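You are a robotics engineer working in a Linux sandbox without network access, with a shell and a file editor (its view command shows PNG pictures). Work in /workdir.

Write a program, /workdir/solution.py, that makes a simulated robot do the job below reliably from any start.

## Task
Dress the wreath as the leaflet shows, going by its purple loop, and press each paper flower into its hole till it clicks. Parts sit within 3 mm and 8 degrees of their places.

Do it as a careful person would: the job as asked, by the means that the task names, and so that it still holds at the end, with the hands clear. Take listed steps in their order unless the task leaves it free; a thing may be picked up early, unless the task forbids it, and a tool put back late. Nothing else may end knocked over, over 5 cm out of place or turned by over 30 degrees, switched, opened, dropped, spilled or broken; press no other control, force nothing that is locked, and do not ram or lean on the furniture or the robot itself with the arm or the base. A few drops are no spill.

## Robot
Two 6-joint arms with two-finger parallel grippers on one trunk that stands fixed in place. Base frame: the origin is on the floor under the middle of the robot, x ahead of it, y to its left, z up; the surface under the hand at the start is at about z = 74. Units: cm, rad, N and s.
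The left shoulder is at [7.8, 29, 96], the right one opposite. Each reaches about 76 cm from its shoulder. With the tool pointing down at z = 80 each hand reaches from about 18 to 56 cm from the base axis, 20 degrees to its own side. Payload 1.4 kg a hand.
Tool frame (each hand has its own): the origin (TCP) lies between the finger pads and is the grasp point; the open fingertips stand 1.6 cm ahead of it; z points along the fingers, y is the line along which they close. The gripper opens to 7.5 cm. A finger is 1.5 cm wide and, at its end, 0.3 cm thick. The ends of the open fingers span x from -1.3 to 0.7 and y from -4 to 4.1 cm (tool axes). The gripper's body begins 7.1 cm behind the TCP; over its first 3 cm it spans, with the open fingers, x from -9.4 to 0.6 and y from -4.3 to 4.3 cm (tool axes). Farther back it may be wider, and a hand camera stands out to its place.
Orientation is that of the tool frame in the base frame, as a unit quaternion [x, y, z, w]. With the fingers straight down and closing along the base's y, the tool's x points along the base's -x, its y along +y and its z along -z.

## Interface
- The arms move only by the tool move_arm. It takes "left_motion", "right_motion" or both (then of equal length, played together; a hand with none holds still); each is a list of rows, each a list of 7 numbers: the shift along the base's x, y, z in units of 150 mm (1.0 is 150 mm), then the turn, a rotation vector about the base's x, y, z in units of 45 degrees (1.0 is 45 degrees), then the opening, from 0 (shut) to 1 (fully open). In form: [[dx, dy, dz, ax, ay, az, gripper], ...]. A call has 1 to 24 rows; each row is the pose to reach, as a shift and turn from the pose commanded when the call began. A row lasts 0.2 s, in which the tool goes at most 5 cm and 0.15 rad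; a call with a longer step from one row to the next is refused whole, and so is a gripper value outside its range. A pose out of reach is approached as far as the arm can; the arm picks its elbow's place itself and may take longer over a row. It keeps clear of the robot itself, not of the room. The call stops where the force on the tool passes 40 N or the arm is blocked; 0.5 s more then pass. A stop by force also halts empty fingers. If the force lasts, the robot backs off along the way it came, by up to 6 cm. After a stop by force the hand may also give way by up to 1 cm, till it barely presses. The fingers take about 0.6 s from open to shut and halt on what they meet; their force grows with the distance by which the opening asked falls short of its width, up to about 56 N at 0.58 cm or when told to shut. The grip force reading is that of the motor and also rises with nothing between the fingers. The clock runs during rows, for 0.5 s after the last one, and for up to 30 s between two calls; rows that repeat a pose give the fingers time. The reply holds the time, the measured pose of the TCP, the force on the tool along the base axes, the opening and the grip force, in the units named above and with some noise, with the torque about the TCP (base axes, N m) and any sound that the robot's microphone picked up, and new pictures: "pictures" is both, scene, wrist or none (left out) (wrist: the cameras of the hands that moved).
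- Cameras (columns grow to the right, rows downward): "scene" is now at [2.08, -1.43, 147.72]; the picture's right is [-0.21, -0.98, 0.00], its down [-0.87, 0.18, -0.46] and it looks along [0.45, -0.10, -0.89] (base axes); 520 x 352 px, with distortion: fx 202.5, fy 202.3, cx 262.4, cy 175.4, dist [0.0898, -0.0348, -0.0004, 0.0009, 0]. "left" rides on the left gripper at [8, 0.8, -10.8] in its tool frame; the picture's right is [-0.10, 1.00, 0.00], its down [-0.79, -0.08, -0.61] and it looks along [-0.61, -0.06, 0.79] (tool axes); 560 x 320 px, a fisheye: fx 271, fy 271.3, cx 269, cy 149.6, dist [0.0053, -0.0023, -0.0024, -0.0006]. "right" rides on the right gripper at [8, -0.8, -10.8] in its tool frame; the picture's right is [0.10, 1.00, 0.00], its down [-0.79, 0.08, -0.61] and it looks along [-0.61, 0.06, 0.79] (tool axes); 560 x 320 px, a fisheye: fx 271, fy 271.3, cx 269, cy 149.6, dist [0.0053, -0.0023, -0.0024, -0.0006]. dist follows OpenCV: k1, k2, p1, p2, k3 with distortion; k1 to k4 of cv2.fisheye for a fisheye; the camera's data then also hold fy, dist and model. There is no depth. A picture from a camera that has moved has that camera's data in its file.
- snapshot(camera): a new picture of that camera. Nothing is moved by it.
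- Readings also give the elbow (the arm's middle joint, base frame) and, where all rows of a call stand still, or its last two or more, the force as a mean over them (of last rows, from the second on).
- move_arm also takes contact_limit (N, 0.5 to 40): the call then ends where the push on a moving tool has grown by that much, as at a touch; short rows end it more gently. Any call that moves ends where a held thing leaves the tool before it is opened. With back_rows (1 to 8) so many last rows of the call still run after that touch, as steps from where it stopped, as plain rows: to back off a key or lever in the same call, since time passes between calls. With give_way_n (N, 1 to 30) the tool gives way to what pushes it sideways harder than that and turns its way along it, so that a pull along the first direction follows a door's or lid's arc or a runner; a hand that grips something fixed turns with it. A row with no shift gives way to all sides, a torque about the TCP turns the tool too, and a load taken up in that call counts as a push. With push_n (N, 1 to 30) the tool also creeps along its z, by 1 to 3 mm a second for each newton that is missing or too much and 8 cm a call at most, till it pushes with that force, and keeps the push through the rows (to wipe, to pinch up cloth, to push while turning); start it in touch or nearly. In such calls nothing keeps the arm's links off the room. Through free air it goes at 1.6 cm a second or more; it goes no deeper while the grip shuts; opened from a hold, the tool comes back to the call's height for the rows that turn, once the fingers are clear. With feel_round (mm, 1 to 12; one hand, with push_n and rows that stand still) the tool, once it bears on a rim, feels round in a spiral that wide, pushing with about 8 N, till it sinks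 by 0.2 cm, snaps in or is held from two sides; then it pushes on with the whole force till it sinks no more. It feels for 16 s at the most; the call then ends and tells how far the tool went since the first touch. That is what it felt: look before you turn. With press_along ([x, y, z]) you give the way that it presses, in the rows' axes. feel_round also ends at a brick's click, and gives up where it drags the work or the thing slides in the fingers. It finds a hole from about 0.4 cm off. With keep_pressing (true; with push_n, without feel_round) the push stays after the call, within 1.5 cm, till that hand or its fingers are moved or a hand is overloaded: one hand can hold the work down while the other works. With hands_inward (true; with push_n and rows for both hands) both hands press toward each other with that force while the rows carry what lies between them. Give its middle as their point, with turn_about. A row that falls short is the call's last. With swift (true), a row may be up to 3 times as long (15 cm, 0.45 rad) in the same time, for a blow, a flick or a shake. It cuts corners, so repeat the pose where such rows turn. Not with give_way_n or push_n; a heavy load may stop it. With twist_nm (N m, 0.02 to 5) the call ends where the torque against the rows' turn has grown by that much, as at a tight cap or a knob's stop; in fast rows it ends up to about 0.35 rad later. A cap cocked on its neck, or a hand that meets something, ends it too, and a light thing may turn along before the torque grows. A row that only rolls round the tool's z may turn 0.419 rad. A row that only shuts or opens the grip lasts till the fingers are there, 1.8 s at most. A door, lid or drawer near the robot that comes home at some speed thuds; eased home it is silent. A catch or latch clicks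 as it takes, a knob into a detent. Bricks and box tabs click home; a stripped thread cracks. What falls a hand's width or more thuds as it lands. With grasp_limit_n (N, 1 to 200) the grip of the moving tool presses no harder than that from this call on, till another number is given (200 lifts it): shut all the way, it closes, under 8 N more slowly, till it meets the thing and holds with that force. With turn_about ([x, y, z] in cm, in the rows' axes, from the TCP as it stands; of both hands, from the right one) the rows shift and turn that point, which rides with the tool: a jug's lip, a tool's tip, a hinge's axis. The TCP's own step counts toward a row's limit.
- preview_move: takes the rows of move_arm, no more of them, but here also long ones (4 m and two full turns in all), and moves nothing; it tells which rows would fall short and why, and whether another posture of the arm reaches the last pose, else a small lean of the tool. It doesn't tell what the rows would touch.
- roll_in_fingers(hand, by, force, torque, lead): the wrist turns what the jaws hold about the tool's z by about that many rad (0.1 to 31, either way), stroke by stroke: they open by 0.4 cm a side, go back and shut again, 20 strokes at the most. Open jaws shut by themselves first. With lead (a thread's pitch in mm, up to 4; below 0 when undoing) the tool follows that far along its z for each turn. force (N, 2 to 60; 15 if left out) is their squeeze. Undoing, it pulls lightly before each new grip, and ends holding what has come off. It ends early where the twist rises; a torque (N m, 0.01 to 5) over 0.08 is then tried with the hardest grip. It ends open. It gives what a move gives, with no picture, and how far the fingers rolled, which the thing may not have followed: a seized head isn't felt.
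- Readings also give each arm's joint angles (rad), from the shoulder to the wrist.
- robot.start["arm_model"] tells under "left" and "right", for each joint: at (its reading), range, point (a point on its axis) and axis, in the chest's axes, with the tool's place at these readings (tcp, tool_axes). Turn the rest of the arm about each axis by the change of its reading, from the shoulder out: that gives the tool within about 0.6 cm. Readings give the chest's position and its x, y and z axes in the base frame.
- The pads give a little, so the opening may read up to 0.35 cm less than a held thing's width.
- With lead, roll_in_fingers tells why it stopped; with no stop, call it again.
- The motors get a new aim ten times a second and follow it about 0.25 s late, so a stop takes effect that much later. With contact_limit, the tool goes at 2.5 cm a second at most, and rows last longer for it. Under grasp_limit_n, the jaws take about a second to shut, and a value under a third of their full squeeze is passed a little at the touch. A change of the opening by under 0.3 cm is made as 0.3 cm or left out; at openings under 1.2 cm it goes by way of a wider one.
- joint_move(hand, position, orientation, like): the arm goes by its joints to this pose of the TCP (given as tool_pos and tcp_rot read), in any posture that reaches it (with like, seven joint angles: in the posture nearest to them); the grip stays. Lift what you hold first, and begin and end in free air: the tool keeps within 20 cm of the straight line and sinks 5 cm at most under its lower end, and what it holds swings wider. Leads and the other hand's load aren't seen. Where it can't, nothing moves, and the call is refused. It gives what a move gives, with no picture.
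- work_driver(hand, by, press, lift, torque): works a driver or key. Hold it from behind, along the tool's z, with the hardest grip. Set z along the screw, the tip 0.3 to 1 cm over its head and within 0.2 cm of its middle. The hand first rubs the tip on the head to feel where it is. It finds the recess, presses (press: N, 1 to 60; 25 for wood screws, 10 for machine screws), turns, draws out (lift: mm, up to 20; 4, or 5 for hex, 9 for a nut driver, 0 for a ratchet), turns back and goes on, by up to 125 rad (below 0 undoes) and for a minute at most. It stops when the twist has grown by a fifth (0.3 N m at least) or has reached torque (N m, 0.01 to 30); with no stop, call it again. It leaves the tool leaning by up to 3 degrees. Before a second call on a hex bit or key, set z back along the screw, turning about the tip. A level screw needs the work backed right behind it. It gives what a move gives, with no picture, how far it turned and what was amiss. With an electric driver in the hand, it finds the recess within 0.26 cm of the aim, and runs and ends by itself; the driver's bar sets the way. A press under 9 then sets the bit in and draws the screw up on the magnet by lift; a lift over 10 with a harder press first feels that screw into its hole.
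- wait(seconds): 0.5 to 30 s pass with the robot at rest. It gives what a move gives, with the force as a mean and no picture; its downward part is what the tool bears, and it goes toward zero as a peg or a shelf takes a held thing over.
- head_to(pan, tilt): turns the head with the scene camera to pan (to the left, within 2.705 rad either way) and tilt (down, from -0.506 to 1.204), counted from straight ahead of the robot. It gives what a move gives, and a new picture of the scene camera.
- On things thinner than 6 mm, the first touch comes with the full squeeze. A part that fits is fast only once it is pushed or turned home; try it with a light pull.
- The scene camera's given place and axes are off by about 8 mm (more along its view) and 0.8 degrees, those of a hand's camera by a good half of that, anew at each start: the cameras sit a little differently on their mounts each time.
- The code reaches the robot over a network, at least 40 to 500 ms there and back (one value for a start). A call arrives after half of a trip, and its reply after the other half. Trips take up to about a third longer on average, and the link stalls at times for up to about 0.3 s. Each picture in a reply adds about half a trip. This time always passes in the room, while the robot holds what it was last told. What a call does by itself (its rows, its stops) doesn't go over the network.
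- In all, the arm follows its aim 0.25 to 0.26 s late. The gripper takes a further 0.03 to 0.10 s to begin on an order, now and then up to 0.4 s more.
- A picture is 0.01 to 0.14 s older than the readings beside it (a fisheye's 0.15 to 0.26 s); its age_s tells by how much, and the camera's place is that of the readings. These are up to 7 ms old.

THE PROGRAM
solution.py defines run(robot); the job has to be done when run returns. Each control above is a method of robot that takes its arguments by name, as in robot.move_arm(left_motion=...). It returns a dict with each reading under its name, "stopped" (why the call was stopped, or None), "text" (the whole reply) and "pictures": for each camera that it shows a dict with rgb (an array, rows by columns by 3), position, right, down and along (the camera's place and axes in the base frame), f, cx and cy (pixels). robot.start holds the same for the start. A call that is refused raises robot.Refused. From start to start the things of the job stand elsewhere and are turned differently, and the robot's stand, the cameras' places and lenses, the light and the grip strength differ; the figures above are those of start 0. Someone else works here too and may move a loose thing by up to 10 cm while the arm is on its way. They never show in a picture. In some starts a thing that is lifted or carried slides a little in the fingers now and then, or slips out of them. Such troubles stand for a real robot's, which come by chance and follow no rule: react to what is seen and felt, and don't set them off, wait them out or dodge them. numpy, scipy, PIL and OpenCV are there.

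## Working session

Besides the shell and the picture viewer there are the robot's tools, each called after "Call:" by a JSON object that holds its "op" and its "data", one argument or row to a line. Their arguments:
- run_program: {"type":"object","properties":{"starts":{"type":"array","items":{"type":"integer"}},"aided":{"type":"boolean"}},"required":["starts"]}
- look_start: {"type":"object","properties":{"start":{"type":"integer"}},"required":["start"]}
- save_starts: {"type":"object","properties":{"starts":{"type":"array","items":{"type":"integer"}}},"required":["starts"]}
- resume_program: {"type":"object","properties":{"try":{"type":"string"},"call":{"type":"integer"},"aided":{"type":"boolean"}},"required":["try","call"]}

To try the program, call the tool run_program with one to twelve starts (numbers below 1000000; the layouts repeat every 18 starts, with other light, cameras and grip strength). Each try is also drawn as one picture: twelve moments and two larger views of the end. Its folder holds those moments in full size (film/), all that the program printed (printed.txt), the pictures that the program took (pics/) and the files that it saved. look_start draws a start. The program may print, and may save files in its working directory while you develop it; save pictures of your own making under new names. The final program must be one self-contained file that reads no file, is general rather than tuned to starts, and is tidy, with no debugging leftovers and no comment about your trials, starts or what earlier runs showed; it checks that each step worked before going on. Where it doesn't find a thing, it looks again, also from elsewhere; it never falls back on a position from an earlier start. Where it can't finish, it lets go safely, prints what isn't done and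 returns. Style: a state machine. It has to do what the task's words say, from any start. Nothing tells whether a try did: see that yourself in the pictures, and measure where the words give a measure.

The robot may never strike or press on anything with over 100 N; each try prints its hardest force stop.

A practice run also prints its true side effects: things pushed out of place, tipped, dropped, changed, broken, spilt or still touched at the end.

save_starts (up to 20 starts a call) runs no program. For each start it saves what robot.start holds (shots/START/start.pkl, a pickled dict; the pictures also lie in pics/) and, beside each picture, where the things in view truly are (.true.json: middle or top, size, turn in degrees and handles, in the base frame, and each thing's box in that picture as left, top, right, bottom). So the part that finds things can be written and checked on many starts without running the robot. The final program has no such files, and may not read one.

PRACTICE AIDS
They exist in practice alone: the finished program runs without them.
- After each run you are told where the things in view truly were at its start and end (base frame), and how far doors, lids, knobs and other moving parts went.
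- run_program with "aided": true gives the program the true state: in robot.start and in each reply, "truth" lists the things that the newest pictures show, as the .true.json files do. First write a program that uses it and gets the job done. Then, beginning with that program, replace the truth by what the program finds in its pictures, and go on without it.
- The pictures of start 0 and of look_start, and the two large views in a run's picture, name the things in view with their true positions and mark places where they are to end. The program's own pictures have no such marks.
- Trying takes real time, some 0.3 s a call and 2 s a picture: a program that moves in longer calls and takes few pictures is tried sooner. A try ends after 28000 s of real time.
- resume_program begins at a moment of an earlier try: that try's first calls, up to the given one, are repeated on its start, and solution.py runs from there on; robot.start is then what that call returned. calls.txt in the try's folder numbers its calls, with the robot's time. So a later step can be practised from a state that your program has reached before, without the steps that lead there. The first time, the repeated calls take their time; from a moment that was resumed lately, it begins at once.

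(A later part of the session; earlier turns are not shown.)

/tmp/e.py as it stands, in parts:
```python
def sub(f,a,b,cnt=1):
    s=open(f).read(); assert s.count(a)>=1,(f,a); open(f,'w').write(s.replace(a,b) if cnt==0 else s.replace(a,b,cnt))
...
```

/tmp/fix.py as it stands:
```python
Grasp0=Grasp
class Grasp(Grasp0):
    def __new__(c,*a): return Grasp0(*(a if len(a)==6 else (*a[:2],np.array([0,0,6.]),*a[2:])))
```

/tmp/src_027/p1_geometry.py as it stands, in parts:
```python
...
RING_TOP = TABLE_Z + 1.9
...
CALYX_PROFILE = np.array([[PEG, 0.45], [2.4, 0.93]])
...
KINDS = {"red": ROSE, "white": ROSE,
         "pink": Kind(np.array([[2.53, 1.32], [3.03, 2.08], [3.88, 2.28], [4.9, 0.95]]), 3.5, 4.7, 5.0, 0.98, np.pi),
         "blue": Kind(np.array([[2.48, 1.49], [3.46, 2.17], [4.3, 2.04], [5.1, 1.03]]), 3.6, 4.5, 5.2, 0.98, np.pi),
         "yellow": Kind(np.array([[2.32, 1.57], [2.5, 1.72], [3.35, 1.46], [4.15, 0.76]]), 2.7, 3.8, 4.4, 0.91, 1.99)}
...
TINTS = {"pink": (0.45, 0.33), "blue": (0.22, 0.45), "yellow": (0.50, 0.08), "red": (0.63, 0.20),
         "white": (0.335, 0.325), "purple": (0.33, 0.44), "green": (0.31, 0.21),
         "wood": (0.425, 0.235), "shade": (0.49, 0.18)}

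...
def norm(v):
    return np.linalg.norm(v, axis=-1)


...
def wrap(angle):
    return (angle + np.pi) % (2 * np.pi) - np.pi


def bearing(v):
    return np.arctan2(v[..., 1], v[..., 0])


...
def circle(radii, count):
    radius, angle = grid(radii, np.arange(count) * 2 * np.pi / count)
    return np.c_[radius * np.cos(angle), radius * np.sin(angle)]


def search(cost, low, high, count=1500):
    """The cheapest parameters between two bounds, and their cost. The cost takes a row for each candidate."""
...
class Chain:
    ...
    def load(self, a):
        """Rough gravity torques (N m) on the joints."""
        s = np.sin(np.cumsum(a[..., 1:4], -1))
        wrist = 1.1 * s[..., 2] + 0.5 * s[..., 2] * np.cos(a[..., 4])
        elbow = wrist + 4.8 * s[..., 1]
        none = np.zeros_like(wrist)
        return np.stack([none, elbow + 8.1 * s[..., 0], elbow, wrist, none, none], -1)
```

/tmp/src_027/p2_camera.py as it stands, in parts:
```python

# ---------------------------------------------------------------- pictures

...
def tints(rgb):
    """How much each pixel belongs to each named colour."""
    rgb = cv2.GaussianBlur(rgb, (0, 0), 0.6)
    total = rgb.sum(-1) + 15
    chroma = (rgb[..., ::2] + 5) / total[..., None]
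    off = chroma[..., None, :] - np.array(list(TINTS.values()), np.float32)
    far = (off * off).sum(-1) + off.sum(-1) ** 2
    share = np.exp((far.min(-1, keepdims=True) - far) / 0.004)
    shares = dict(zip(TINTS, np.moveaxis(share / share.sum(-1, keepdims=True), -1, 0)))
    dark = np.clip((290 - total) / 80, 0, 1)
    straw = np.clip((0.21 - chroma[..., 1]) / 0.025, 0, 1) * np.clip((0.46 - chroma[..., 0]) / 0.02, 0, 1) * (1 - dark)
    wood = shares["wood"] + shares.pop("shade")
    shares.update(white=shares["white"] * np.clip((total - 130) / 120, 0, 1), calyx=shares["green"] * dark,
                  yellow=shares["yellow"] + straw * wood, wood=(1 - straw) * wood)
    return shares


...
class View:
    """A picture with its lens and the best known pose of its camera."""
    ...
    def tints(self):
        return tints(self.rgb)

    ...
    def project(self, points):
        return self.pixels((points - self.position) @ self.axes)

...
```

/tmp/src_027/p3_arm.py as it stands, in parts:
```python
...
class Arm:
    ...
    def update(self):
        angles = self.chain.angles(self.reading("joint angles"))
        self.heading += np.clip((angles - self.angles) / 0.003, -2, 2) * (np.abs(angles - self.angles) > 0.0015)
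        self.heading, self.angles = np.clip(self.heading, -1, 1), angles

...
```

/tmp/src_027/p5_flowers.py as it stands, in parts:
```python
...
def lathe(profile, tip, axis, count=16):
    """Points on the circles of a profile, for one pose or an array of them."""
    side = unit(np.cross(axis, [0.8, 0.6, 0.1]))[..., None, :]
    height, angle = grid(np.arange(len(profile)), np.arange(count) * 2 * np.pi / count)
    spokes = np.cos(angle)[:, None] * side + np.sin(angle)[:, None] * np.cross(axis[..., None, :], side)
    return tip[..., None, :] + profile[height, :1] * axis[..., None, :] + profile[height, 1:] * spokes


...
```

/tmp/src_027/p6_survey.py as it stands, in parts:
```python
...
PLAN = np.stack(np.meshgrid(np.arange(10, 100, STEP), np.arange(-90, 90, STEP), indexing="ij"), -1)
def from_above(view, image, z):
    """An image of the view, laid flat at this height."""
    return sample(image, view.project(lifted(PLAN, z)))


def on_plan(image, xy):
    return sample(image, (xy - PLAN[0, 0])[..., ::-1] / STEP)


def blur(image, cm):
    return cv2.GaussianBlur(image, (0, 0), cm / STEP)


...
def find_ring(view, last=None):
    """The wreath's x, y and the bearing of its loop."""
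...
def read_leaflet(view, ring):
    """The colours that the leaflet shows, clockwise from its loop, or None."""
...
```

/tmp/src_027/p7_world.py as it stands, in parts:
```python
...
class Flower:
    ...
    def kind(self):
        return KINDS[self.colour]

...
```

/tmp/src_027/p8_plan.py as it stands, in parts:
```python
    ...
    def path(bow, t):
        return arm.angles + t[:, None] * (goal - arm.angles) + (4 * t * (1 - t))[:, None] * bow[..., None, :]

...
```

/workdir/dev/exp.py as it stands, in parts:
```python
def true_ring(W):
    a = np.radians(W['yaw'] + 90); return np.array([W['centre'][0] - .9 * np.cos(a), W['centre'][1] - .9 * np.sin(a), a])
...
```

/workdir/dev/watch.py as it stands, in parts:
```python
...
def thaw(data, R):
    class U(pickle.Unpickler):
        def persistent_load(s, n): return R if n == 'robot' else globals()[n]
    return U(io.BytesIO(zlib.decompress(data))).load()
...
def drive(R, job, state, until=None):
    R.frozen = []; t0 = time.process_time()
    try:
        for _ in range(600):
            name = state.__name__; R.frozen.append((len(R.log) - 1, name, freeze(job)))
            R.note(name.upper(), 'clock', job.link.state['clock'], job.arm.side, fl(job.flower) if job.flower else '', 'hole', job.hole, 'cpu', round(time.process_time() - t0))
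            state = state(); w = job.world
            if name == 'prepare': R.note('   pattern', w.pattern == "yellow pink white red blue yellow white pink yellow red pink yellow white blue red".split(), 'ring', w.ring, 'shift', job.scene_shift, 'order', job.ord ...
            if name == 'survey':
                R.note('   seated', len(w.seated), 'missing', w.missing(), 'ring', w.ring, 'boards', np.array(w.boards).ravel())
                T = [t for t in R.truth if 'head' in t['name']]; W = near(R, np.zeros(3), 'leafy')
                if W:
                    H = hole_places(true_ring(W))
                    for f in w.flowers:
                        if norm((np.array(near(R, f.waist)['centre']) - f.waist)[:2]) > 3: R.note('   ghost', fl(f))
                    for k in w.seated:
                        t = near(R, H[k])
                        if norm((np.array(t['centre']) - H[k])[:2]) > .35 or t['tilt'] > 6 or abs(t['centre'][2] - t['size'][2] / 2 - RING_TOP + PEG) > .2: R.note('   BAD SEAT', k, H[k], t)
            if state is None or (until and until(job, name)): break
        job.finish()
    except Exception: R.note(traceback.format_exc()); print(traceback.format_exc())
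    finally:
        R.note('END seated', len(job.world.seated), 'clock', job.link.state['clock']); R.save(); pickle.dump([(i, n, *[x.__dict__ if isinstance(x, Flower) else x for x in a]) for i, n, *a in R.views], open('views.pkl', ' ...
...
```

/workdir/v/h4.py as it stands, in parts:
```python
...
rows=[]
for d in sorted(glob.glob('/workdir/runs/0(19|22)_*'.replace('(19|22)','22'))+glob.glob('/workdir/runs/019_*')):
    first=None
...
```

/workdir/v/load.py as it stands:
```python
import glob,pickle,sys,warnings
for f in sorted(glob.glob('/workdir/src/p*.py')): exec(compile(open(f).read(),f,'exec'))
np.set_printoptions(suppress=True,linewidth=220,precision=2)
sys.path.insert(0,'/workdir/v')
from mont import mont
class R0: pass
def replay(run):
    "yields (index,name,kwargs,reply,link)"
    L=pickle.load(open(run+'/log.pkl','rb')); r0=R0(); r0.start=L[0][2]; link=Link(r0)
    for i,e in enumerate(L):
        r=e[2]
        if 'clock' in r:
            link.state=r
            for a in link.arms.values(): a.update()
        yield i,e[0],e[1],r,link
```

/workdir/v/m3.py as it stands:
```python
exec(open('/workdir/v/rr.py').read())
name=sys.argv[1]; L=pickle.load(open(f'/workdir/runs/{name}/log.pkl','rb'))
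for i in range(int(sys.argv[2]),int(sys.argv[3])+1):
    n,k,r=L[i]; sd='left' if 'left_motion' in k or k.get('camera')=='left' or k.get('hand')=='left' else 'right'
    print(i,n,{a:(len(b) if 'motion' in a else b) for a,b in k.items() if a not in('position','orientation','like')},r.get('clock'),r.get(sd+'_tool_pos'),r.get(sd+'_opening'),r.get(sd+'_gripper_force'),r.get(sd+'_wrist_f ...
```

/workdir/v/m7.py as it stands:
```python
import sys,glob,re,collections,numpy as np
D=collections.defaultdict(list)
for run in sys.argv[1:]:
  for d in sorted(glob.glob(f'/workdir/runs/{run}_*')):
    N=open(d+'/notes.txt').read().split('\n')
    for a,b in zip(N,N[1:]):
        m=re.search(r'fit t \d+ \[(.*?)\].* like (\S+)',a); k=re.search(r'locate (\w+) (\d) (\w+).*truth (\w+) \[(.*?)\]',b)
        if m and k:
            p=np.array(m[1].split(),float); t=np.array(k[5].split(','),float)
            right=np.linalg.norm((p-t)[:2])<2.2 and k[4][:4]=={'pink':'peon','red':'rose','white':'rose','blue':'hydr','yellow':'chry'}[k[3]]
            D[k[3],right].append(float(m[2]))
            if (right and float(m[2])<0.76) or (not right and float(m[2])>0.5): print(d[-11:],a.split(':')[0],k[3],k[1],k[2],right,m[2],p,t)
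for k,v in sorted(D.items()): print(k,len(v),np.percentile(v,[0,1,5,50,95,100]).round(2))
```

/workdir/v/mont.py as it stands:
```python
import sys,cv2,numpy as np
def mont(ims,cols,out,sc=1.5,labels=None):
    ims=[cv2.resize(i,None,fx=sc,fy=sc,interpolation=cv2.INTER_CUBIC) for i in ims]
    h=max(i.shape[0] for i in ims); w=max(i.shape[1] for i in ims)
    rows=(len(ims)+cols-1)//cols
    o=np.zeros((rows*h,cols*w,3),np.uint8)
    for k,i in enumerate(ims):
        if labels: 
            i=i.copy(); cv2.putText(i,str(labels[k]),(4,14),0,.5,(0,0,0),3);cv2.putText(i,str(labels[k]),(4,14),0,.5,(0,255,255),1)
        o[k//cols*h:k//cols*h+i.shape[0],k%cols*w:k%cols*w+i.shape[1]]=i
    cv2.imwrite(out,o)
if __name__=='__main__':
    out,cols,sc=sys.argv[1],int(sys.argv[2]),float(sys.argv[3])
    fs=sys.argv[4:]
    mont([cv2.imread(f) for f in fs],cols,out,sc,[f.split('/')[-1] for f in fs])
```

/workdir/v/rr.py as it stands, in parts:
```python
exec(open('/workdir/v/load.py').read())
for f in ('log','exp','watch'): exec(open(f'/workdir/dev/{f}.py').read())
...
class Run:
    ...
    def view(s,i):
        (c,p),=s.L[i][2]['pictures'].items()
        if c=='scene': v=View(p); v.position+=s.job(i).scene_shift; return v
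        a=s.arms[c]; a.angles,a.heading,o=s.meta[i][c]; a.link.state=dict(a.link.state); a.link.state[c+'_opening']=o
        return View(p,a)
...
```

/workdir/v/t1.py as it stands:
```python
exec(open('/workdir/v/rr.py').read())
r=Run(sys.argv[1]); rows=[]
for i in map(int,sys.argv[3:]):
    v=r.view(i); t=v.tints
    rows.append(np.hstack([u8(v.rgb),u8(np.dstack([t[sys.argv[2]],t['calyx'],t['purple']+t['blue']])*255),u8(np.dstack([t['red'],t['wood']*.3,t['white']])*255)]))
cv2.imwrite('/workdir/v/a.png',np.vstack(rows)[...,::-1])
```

View /workdir/v/a.png

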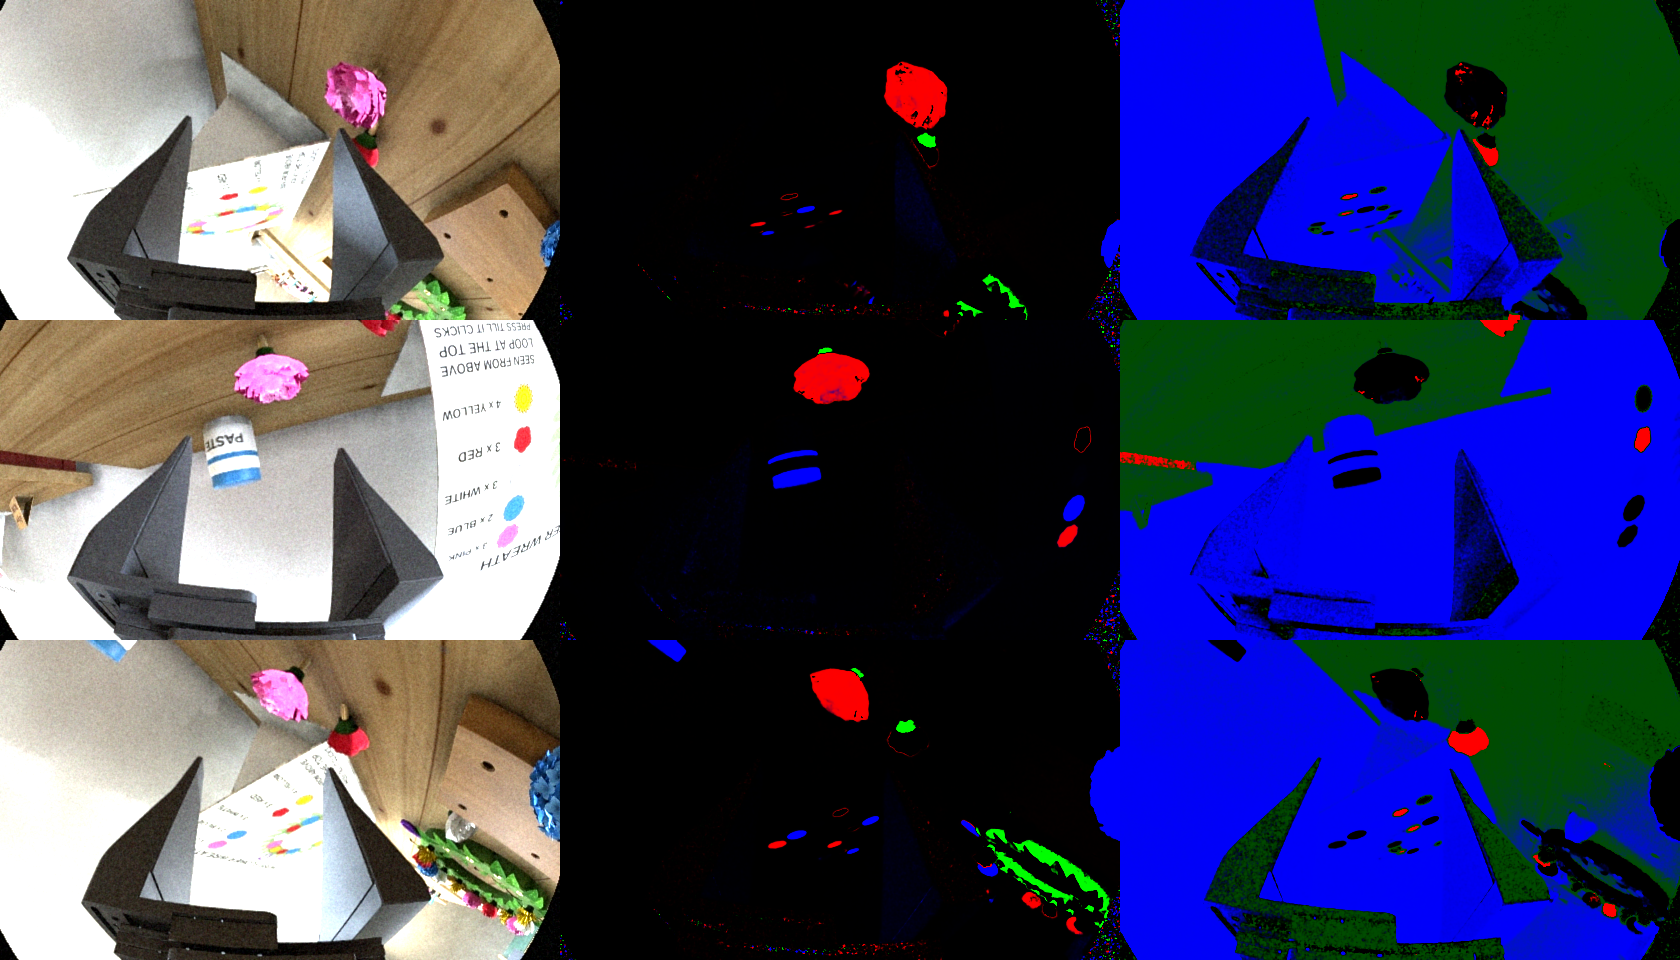

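```bash
cd /workdir; sed -i 's/truth (\\w+) \\\[/truth (\\w+) +\\[/' v/m7.py; python3 v/m7.py 022 027 | grep -v "yellow\|pink"; python3 v/m3.py 027_start83 724 742 | grep snapshot; python3 v/m3.py 027_start73 790 798 | grep snapshot
```

```text
027_start80 443 white True 4 True 0.75 [43.31 26.83 78.4 ] [43.4 27.  77.1]
027_start80 735 white False 4 True 0.69 [ 53.9  -41.31  75.83] [ 55.6 -40.7  75.2]
027_start80 751 white True 4 True 0.74 [ 53.83 -41.26  75.88] [ 55.6 -40.7  75.2]
('blue', np.False_) 1 [0.26 0.26 0.26 0.26 0.26 0.26]
('blue', True) 191 [0.81 0.96 0.97 1.01 1.02 1.03]
('red', True) 368 [0.85 0.86 0.89 1.02 1.03 1.03]
('white', True) 346 [0.69 0.8  0.9  0.98 1.02 1.03]
727 snapshot {'camera': 'right'} None None None None None ['taken']
730 snapshot {'camera': 'right'} None None None None None ['taken']
733 snapshot {'camera': 'right'} None None None None None ['taken']
736 snapshot {'camera': 'scene'} None None None None None ['taken']
740 snapshot {'camera': 'right'} None None None None None ['taken']
791 snapshot {'camera': 'scene'} None None None None None ['taken']
795 snapshot {'camera': 'right'} None None None None None ['taken']
798 snapshot {'camera': 'right'} None None None None None ['taken']
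```

```bash
cd /workdir; python3 v/t1.py 027_start83 pink 727 740; cp v/a.png v/b.png; python3 v/t1.py 027_start73 pink 795; python3 -c "
import cv2,numpy as np
a=cv2.imread('/workdir/v/a.png');b=cv2.imread('/workdir/v/b.png');cv2.imwrite('/workdir/v/a.png',np.vstack([b,a]))"
```

```text
(no output)
```

View /workdir/v/a.png

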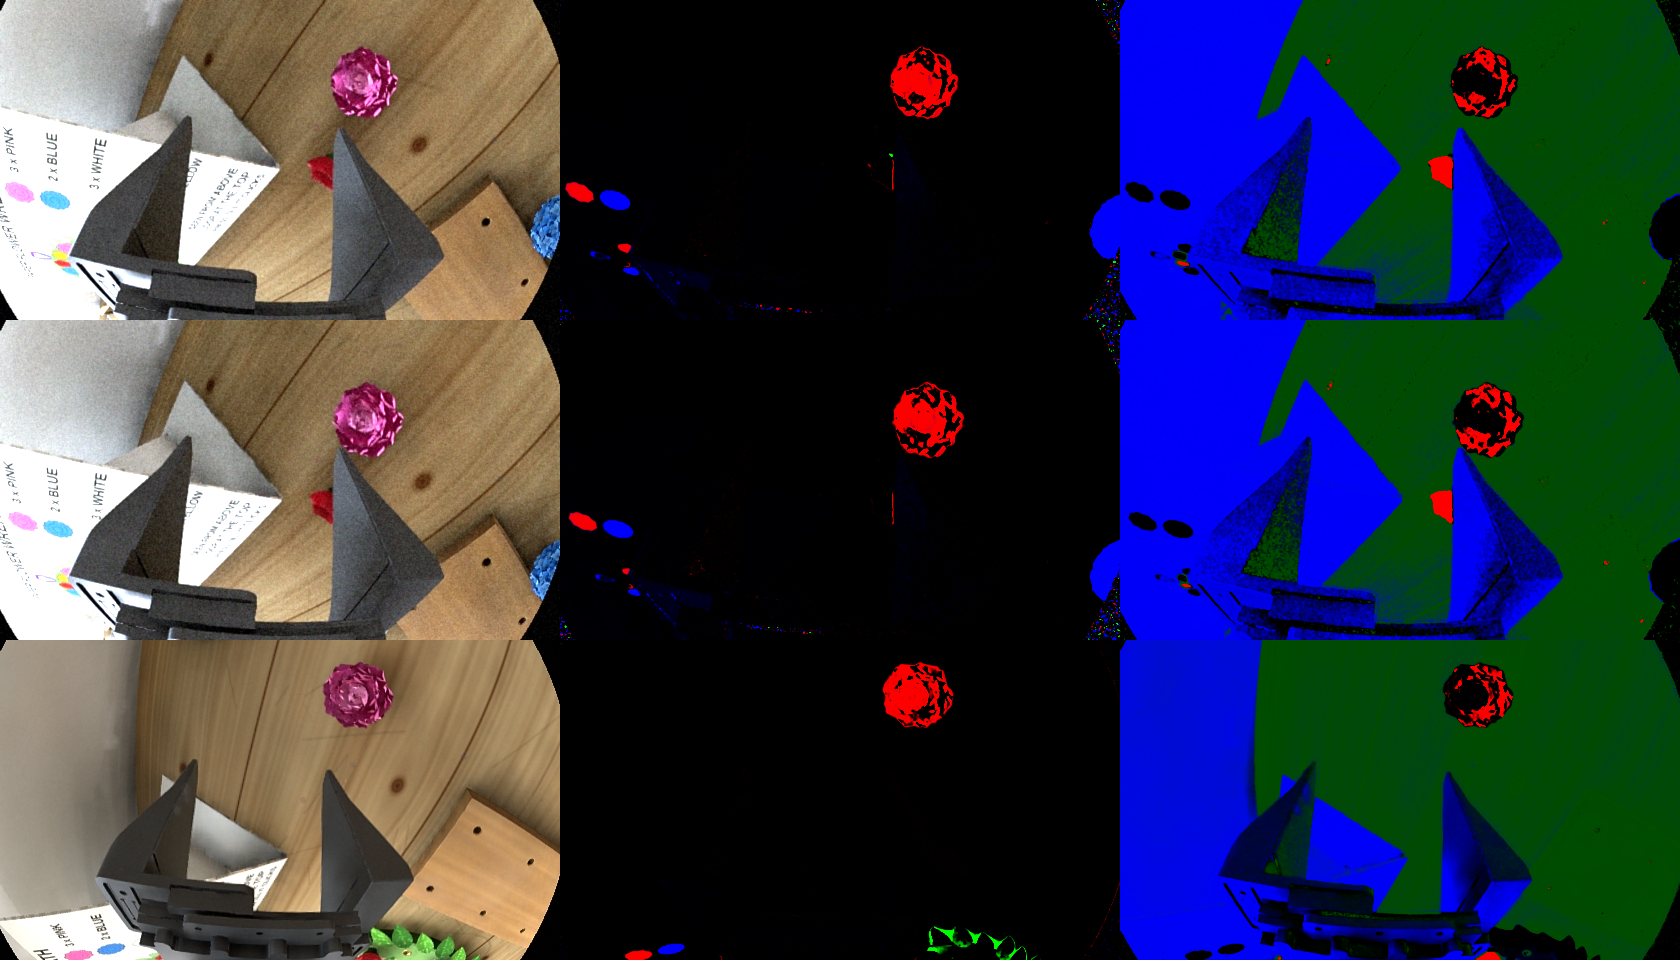

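```bash
cd /workdir; cat > v/t2.py <<'EOF'
exec(open('/workdir/v/rr.py').read())
import glob,os
S={c:[] for c in KINDS}
for d in sorted(glob.glob('/workdir/runs/027_*')+glob.glob('/workdir/runs/022_*')):
    r=Run(os.path.basename(d))
    for (i0,n0,_),(i,n,data) in zip(r.frozen,r.frozen[1:]):
        if n=='plan' and n0=='inspect':
            j=thaw(data,None); f=j.flower
            for q in range(i0+1,i+1):
                if r.L[q][0]=='snapshot':
                    v=r.view(q); m=np.zeros(v.rgb.shape[:2],np.uint8)
                    cv2.fillConvexPoly(m,cv2.convexHull(v.project(lathe(f.kind.bloom,f.tip,f.axis)).astype(np.int32)),1)
                    cv2.fillConvexPoly(m,cv2.convexHull(v.project(lathe(CALYX_PROFILE,f.tip,f.axis)).astype(np.int32)),0)
                    m=cv2.erode(m,np.ones((11,11)))*v.clear>0
                    if m.sum()>100:
                        px=cv2.GaussianBlur(v.rgb,(0,0),0.6)[m]; S[f.colour].append((d[-2:],q,px[np.random.randint(len(px),size=200)]))
pickle.dump(S,open('/tmp/tints.pkl','wb'))
EOF
time python3 v/t2.py; cat > v/t3.py <<'EOF'
exec(open('/workdir/v/load.py').read())
import pickle
S=pickle.load(open('/tmp/tints.pkl','rb')); img=np.zeros((600,800,3),np.float32)
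col={'pink':(255,0,255),'red':(0,0,255),'blue':(255,100,0),'yellow':(0,255,255),'white':(255,255,255)}
for c,L in S.items():
    px=np.vstack([x[2] for x in L]); ch=(px[:,::2]+5)/(px.sum(1,keepdims=True)+15)
    H=np.histogram2d(0.6-ch[:,1],ch[:,0]-0.05,bins=(600,800),range=((0,.6),(0,.8)))[0]; H=cv2.GaussianBlur(H,(0,0),1.5)
    img=np.maximum(img,np.clip(np.log1p(H*5)/3,0,1)[...,None]*col[c])
    T=tints(np.repeat(px[:,None],1,1).repeat(1,0).astype(np.float32).reshape(-1,1,3)) if 0 else None
img=img.astype(np.uint8)
for n,(r,b) in TINTS.items(): p=(int((r-.05)*1000),int((.6-b)*1000)); cv2.circle(img,p,4,(0,255,0),-1); cv2.putText(img,n,p,0,.5,(0,255,0))
cv2.imwrite('/workdir/v/a.png',img)
EOF
python3 v/t3.py
```

```text
real	0m23.364s
user	0m20.226s
sys	0m2.555s
```

View /workdir/v/a.png

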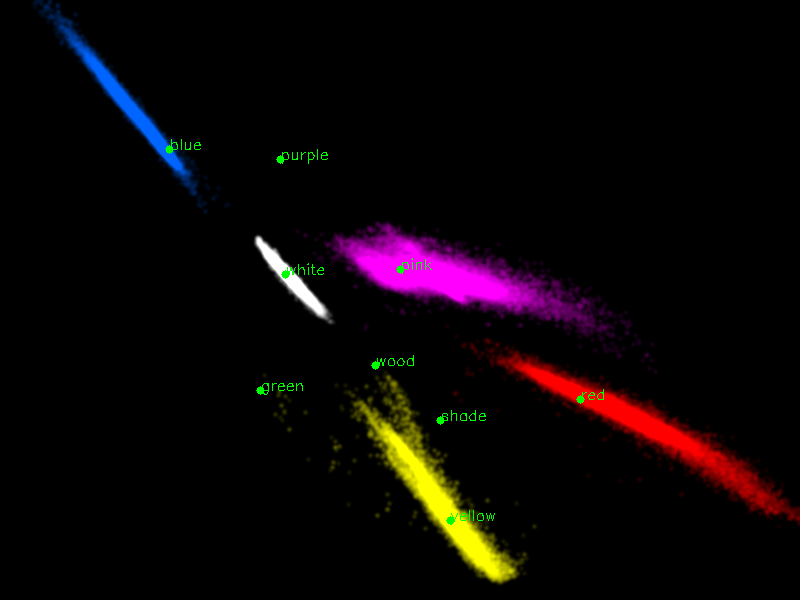

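```bash
cd /workdir; cat > /tmp/ed3.py <<'EOF'
exec(open('/tmp/e.py').read())
sub('/workdir/src/p1_geometry.py', '''"wood": (0.425, 0.235), "shade": (0.49, 0.18)}''', '''"wood": (0.425, 0.235), "shaded wood": (0.49, 0.18), "shaded pink": (0.58, 0.31)}''')
sub('/workdir/src/p2_camera.py', '''    wood = shares["wood"] + shares.pop("shade")
    shares.update(white=shares["white"] * np.clip((total - 130) / 120, 0, 1), calyx=shares["green"] * dark,
                  yellow=shares["yellow"] + straw * wood, wood=(1 - straw) * wood)''', '''    wood = shares["wood"] + shares["shaded wood"]
    shares.update(white=shares["white"] * np.clip((total - 130) / 120, 0, 1), pink=shares["pink"] + shares["shaded pink"],
                  yellow=shares["yellow"] + straw * wood, wood=(1 - straw) * wood, calyx=shares["green"] * dark)''')
EOF
python3 /tmp/ed3.py
cat > v/t4.py <<'EOF'
exec(open('/workdir/v/load.py').read())
import pickle,glob
S=pickle.load(open('/tmp/tints.pkl','rb'))
for c,L in S.items():
    m=[tints(np.repeat(np.repeat(x[2][:,None],5,1),5,0).astype(np.float32))[c][2::5,2].mean() for x in L]
    print(c,len(L),np.percentile(m,[0,1,5,50]).round(2))
ok=0;n=0;worst=[]
for d in sorted(glob.glob('/workdir/runs/02[27]_*')+glob.glob('/workdir/runs/019_*')):
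    L=pickle.load(open(d+'/log.pkl','rb'))
    v=View([r for nn,k,r in L if nn=='head_to'][0]['pictures']['scene']); ring=find_ring(v); p=read_leaflet(v,ring); n+=1
    ok+=p=="yellow pink white red blue yellow white pink yellow red pink yellow white blue red".split()
print(ok,n)
EOF
python3 v/t4.py; ls v | tr '\n' ' '
```

```text
red 224 [0.93 0.95 0.97 0.99]
white 212 [0.58 0.75 0.89 0.97]
pink 214 [0.91 0.95 0.97 0.99]
blue 118 [0.99 0.99 1.   1.  ]
yellow 123 [0.44 0.53 0.75 0.93]
a.png an1.py an10.py an11.py an12.py an13.py an14.py an15.py an16.py an17.py an18.py an19.py an2.py an20.py an3.py an4.py an5.py an6.py an7.py an8.py an9.py b.png c1.py c2.py c3.py calls.py contacts.pkl d1.py d2.py d3.py d4.pkl d4.py d5.py d6.py d7.py d8.pkl d8.py d9.py f1.py g1.py g2.py g3.py g4.py g5.py g6.py g7.npy g7.py h1.py h2.py h3.py h4.pkl h4.py h5.py h6.py holds.pkl insp.pkl k1.py k10.py k11.py k1b.py k2.py k3.py k4.py k5.py k6.py k7.py k8.pkl k8.py k9.py lag.pkl lag.py load.py m0.png m1.png m1.py m2.png m2.py m3.py m4.py m5.py m6.py m7.py mont.py n.sh p1.py p2.py pics.py rr.py s0_left.png s0_right.png s0_scene.png s1.py s1_left.png s1_right.png s1_scene.png s2.py s3.py s4.py s5.py s6.py s7.py show.py sum.py survey.pkl t1.py t2.py t3.py t4.py takes.pkl takes2.pkl thr.pkl tk.py tr.py truth.txt Traceback (most recent call last):
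  File "/workdir/v/t4.py", line 10, in <module>
    v=View([r for nn,k,r in L if nn=='head_to'][0]['pictures']['scene']); ring=find_ring(v); p=read_leaflet(v,ring); n+=1
                                                                                               ~~~~~~~~~~~~^^^^^^^^
  File "/workdir/src/p6_survey.py", line 63, in read_leaflet
    pixels = view.project(np.dstack([ring[0] + 25 + 0.35 * up, ring[1] + y, TABLE_Z + 0.94 * up]))
                                     ~~~~^^^
TypeError: 'NoneType' object is not subscriptable
```

```bash
cd /workdir; cat > v/t5.py <<'EOF'
exec(open('/workdir/v/load.py').read())
import pickle,glob
for d in sorted(glob.glob('/workdir/runs/02[27]_*')+glob.glob('/workdir/runs/019_*')):
    L=pickle.load(open(d+'/log.pkl','rb')); H=[r for nn,k,r in L if nn=='head_to']
    v=View(H[0]['pictures']['scene']); out=[]
    for _ in range(4):
        ring=find_ring(v); p=ring is not None and read_leaflet(v,ring)
        out.append('ok' if p=="yellow pink white red blue yellow white pink yellow red pink yellow white blue red".split() else 'noring' if ring is None else 'none' if p is None else 'WRONG')
    if set(out)!={'ok'} or len(H)>2: print(d,len(H),out)
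EOF
python3 v/t5.py
```

```text
/workdir/runs/022_start37 3 ['ok', 'ok', 'none', 'ok']
/workdir/runs/027_start87 4 ['noring', 'noring', 'noring', 'noring']
```

```bash
cd /workdir; cat > v/t6.py <<'EOF'
exec(open('/workdir/v/load.py').read())
import pickle,glob
rows=[]
for d in sorted(glob.glob('/workdir/runs/02[27]_*')+glob.glob('/workdir/runs/019_*')):
    L=pickle.load(open(d+'/log.pkl','rb')); H=[r for nn,k,r in L if nn=='head_to']
    view=View(H[0]['pictures']['scene'])
    wood = view.tints["wood"]
    cover = blur(from_above(view, 1 - wood + view.tints["green"], RING_TOP), 0.5)
    band, bare = circle([8.5, 10.8, 13], 24), circle([3, 6, 17.5], 24)
    centre, cost = search(lambda x: (on_plan(cover, x[:, None] + bare) - on_plan(cover, x[:, None] + band)).mean(1), [20, -50], [75, 50])
    radius = norm(PLAN - centre)
    purple = blur(from_above(view, view.tints["purple"], RING_TOP - 0.7), 1.0) * (np.abs(radius - 16.5) < 3)
    print(d[-11:],centre.round(1),round(cost,2),purple.max().round(2),end=' | ')
    if d[-11:] in('027_start87','022_start37'):
        t=view.tints; rows.append(np.hstack([view.rgb,255*np.dstack([t['pink'],t['green'],t['purple']])]))
a=np.clip(np.vstack(rows),0,255).astype(np.uint8); cv2.imwrite('/workdir/v/a.png',cv2.resize(a,None,fx=1.6,fy=1.6,interpolation=cv2.INTER_CUBIC)[...,::-1])
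EOF
python3 v/t6.py
```

```text
019_start18 [ 38.3 -11.3] -1.8 0.25 | 019_start19 [41.6 -2.4] -1.76 0.47 | 019_start20 [43.8 -3.8] -1.78 0.32 | 019_start21 [42.1  7.8] -1.67 0.19 | 019_start22 [42.3 -5. ] -1.74 0.52 | 019_start24 [49.7  2.2] -1.78 0.25 | 019_start25 [ 46.6 -18. ] -1.78 0.31 | 019_start26 [47.2  5.3] -1.65 0.13 | 019_start27 [ 46.8 -12.5] -1.75 0.4 | 019_start31 [40.  6.] -1.79 0.2 | 019_start32 [39.3 -3.5] -1.69 0.3 | 019_start35 [ 41.3 -13. ] -1.72 0.23 | 022_start36 [ 38.4 -11.5] -1.71 0.28 | 022_start37 [41.3 -4. ] -1.61 0.38 | 022_start38 [42.7 -1.5] -1.75 0.28 | 022_start39 [41.   7.7] -1.77 0.32 | 022_start40 [43.  -4.1] -1.66 0.4 | 022_start41 [42.5 -2.7] -1.75 0.1 | 022_start43 [ 46.3 -17.3] -1.74 0.4 | 022_start44 [45.8  5. ] -1.72 0.25 | 022_start45 [ 45.8 -11.7] -1.72 0.22 | 022_start49 [39.5  8.2] -1.67 0.12 | 022_start50 [39.5 -4. ] -1.67 0.18 | 022_start53 [ 42.7 -13.4] -1.81 0.39 | 027_start72 [ 36.4 -12.1] -1.67 0.2 | 027_start73 [39.3 -1.9] -1.67 0.57 | 027_start75 [43.5  7.5] -1.72 0.2 | 027_start78 [51.9  2.2] -1.73 0.32 | 027_start80 [47.   5.3] -1.65 0.22 | 027_start81 [ 47.9 -11.9] -1.81 0.19 | 027_start82 [48.  -3.2] -1.76 0.19 | 027_start83 [48.4  6.5] -1.72 0.41 | 027_start85 [39.7  7.5] -1.69 0.12 | 027_start86 [40.9 -2.5] -1.78 0.39 | 027_start87 [45.7 -7.3] -1.74 0.1 | 027_start88 [47.1 -7.5] -1.68 0.26 | 
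```

View /workdir/v/a.png

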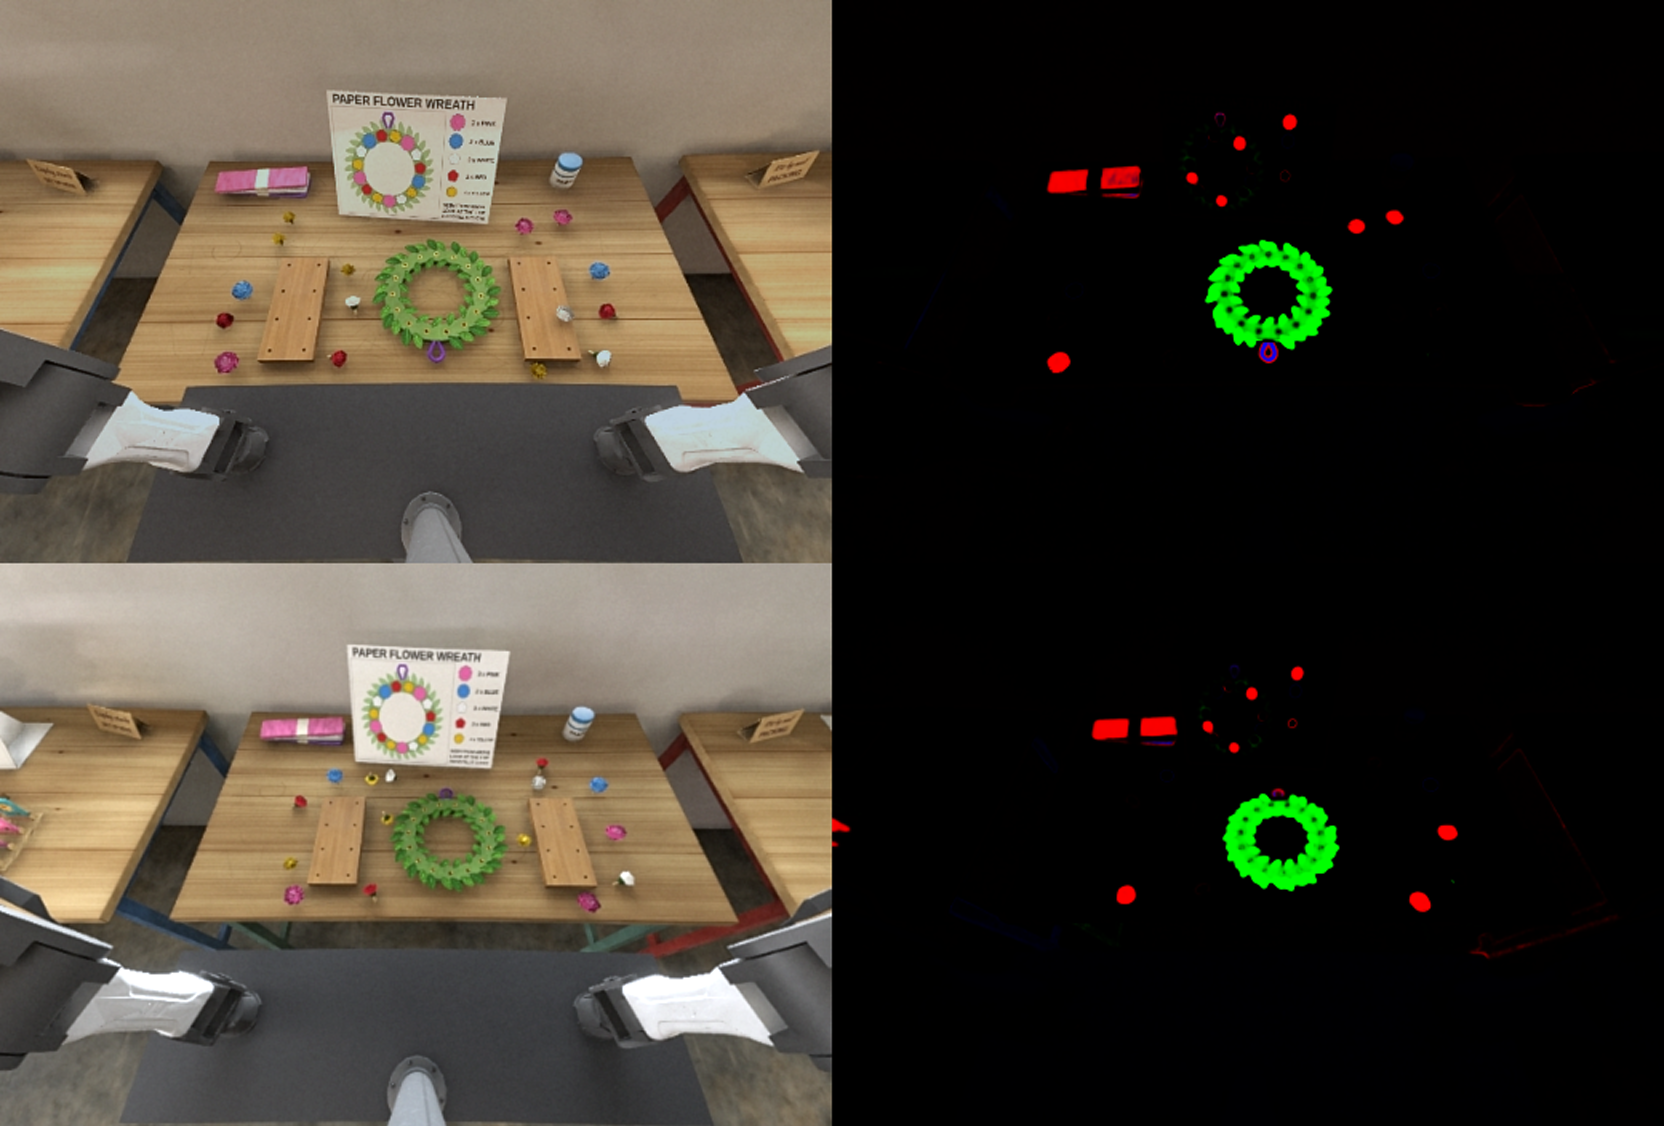

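```bash
cd /workdir; cat > v/t7.py <<'EOF'
exec(open('/workdir/v/rr.py').read())
import glob
out=[]
for d in sorted(glob.glob('/workdir/runs/02[27]_*')+glob.glob('/workdir/runs/019_*')):
    L=pickle.load(open(d+'/log.pkl','rb')); fr=pickle.load(open(d+'/frozen.pkl','rb'))
    idx=[[i for i,(n,k,r) in enumerate(L) if n=='head_to'][0]]+[b[0] for a,b in zip(fr,fr[1:]) if a[1]=='survey'][::3]
    for i in idx:
        r=L[i][2]
        if 'scene' not in r.get('pictures',{}): continue
        W=[t for t in r['truth'] if 'leafy' in t['name']]
        if W: out.append((d[-11:],i,r['pictures']['scene'],true_ring(W[0])))
pickle.dump(out,open('/tmp/scenes.pkl','wb')); print(len(out))
EOF
python3 v/t7.py; cat > v/t8.py <<'EOF'
exec(open('/workdir/v/rr.py').read())
S=pickle.load(open('/tmp/scenes.pkl','rb'))
def measures(view):
    r,g,b=cv2.split(view.rgb); t=r+g+b+15
    yield view.tints['purple']
    yield np.clip(np.minimum(r-g,np.minimum(b-g,3*(b-0.8*r)))/t/0.08,0,1)
    yield np.clip(np.minimum(r-g,np.minimum(b-g,2*(b-0.9*r)))/t/0.08,0,1)
    yield np.clip(np.minimum(r-g,np.minimum(b-g,2*(b-0.85*r)))/t/0.05,0,1)
    yield np.clip(np.minimum(r-g,np.minimum(b-g,2*(b-0.95*r)))/t/0.05,0,1)
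res=[]
for name,i,p,tr_ in S:
    view=View(p); cover = blur(from_above(view, 1 - view.tints['wood'] + view.tints["green"], RING_TOP), 0.5)
    band, bare = circle([8.5, 10.8, 13], 24), circle([3, 6, 17.5], 24)
    centre, cost = search(lambda x: (on_plan(cover, x[:, None] + bare) - on_plan(cover, x[:, None] + band)).mean(1), [20, -50], [75, 50])
    ann=np.abs(norm(PLAN-centre)-16.5)<3; near=np.abs(wrap(bearing(PLAN-centre)-tr_[2]))<0.35; row=[]
    for m in measures(view):
        pu=blur(from_above(view,m.astype(np.float32),RING_TOP-0.7),1.0)*ann
        nr=norm(PLAN - PLAN[np.unravel_index(pu.argmax(),pu.shape)]) < 4
        row.append([pu[near].max(),pu[~near].max(),np.degrees(wrap(bearing(pu[nr]@(PLAN[nr]-centre))-tr_[2]))])
    res.append(row)
res=np.array(res)
for k in range(res.shape[1]):
    a=res[:,k]; print(k,'true',np.percentile(a[:,0],[0,1,5,50]).round(3),'false',np.percentile(a[:,1],[50,95,99,100]).round(3),'ratio',np.sort(a[:,0]/(a[:,1]+1e-3))[:4].round(1),'err',np.percentile(np.abs(a[:,2]),[50,95,100]).round(1),[S[j][:2] for j in np.argsort(a[:,0]/(a[:,1]+1e-3))[:2]])
EOF
python3 v/t8.py
```

```text
363
0 true [0.03 0.04 0.09 0.24] false [0.   0.01 0.01 0.01] ratio [3.1 3.5 3.5 6.4] err [0.8 2.7 4.4] [('022_start41', 163), ('022_start41', 271)]
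1 true [0.36 0.45 0.5  0.59] false [0.   0.03 0.1  0.14] ratio [4.3 4.6 5.7 5.7] err [0.8 2.  4.9] [('019_start19', 523), ('019_start19', 989)]
2 true [0.03 0.08 0.22 0.4 ] false [0.   0.01 0.02 0.02] ratio [17.2 17.5 18.3 18.9] err [0.9 2.4 4.6] [('019_start25', 589), ('019_start25', 414)]
3 true [0.24 0.32 0.42 0.54] false [0.   0.01 0.03 0.03] ratio [13.2 15.  15.2 16.7] err [0.8 2.2 4.5] [('019_start25', 414), ('019_start25', 589)]
4 true [0.   0.02 0.13 0.34] false [0.   0.01 0.02 0.03] ratio [0.  0.  0.2 2. ] err [  0.9   3.3 174.1] [('022_start41', 163), ('022_start41', 271)]
```

```bash
cd /workdir; cat > /tmp/ed4.py <<'EOF'
exec(open('/tmp/e.py').read())
sub('/workdir/src/p6_survey.py', '''    radius = norm(PLAN - centre)
    purple = blur(from_above(view, view.tints["purple"], RING_TOP - 0.7), 1.0) * (np.abs(radius - 16.5) < 3)
''', '''    r, g, b = cv2.split(view.rgb)
    purple = np.clip(20 * np.min([r - g, b - g, 2 * b - 1.7 * r], 0) / (r + g + b + 15), 0, 1)  # also where it blends with wood
    purple = blur(from_above(view, purple, RING_TOP - 0.7), 1.0) * (np.abs(norm(PLAN - centre) - 16.5) < 3)
''')
sub('/workdir/src/p6_survey.py', '''    wood = view.tints["wood"]
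    cover = blur(from_above(view, 1 - wood + view.tints["green"], RING_TOP), 0.5)''', '''    cover = blur(from_above(view, 1 - view.tints["wood"] + view.tints["green"], RING_TOP), 0.5)''')
EOF
python3 /tmp/ed4.py; cat > v/t9.py <<'EOF'
exec(open('/workdir/v/rr.py').read())
import collections
S=pickle.load(open('/tmp/scenes.pkl','rb')); C=collections.defaultdict(list)
for name,i,p,tr_ in S:
    v=View(p); ring=find_ring(v); p=ring is not None and read_leaflet(v,ring)
    C[name].append('.' if p=="yellow pink white red blue yellow white pink yellow red pink yellow white blue red".split() else 'R' if ring is None else 'n' if p is None else 'W')
print(*[f"{k}:{''.join(v)}" for k,v in C.items() if set(v)!={'.'}],len(C))
EOF
time python3 v/t9.py
```

```text
36
real	1m46.848s
user	1m44.355s
sys	0m4.245s
```

```bash
cd /workdir; cat v/m4.py | head -40
```

```text
import re,sys,glob,numpy as np,pickle
def arr(s): return np.array([float(x) for x in s.split()])
rows=[]
for d in sorted(glob.glob(f'/workdir/runs/{sys.argv[1]}_*')):
    cur=None
    for l in open(d+'/notes.txt'):
        m=re.match(r'(\d+): +(.*)',l)
        if not m: continue
        i,t=int(m[1]),re.sub(' +',' ',m[2]); k=t.split()[0]; A=re.findall(r'\[([^]]*)\]',t)
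        if k=='TAKE': cur=dict(run=d[-7:],i=i,side=t.split()[3][0],colour=t.split()[4],xy=arr(A[0])[:2],looks=0,res='nofit',ev=''); rows.append(cur)
        elif cur is None: continue
        elif k=='locate' and 'truth none' not in t:
            if t.split()[1]=='True': cur['tt']=int(t.split()[-1][1:]); cur['t']=int(re.search(r' t(\d+) az',t)[1]); cur['dz']=arr(A[1])[2]-float(A[2].split(',')[2]); cur['z']=float(A[2].split(',')[2])
        elif k=='grasp': cur['o']=arr(A[1])[0]; cur['slant']=int(t.split('slant')[1].split()[0]); cur['skew']=int(t.split('skew')[1].split()[0]); cur['hls']=A[0]; cur['res']='stop'
        elif k=='lastlook':
            cur['looks']+=1; cur['w']=arr(A[2]); cur['res']='miss' if t.split()[1]=='True' else 'gone'; cur.setdefault('kin',arr(A[0])); cur.setdefault('seen',arr(A[1]))
        elif k=='!!': cur['ev']+=t[12:40]
        elif k=='CARRY': cur['res']='ok'
        elif k=='hold':
            cur['h']=arr(A[2]); cur['ho']=float(t.split(' o ')[1].split()[0]); cur['tilt']=int(t.split('tilt')[1].split()[0]); cur['ttilt']=t.split()[-1]; cur['hs']=re.findall(r'(?:slant|skew) (-?\d+)',t)[-2:]; cur=None
        elif k=='SURVEY':
            if cur['res']=='ok': cur['res']='lost'
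            cur=None
pickle.dump(rows,open('/workdir/v/takes2.pkl','wb'))
from collections import Counter
print(Counter(r['res'] for r in rows), Counter(r['looks'] for r in rows))
for r in rows:
    if r['res'] not in('ok','nofit'): print(r['run'],r['i'],r['side'],r['colour'],r['xy'],'t',r.get('t'),r.get('tt'),'o',r['o'],'sl',r['slant'],r['skew'],r['res'],r['looks'],r.get('w'),r['ev'])
for c in ('yellow','pink','blue','red','white'):
    for lo,hi in((0,20),(21,75),(76,150),(151,180)):
        R=[r for r in rows if r['res']=='ok' and r['colour']==c and lo<=r['t']<=hi]
        if R:
            W=np.array([r['w'] for r in R]); H=np.array([r['h'] for r in R]); dz=np.array([r['dz'] for r in R])
            print(c,lo,len(R),'w',W.mean(0).round(2),W.std(0).round(2),'h-w',(H-W).mean(0).round(2),(H-W).std(0).round(2),'dz',dz.mean().round(2),dz.std().round(2),'o',np.mean([r['ho'] for r in R]).round(2),np.min([r['ho'] for r in R]))
K=np.array([r['kin'] for r in rows if 'kin' in r]); S=np.array([r['seen'] for r in rows if 'kin' in r]); print('kin',K.mean(0),K.std(0),'seen',S.mean(0),S.std(0))
```

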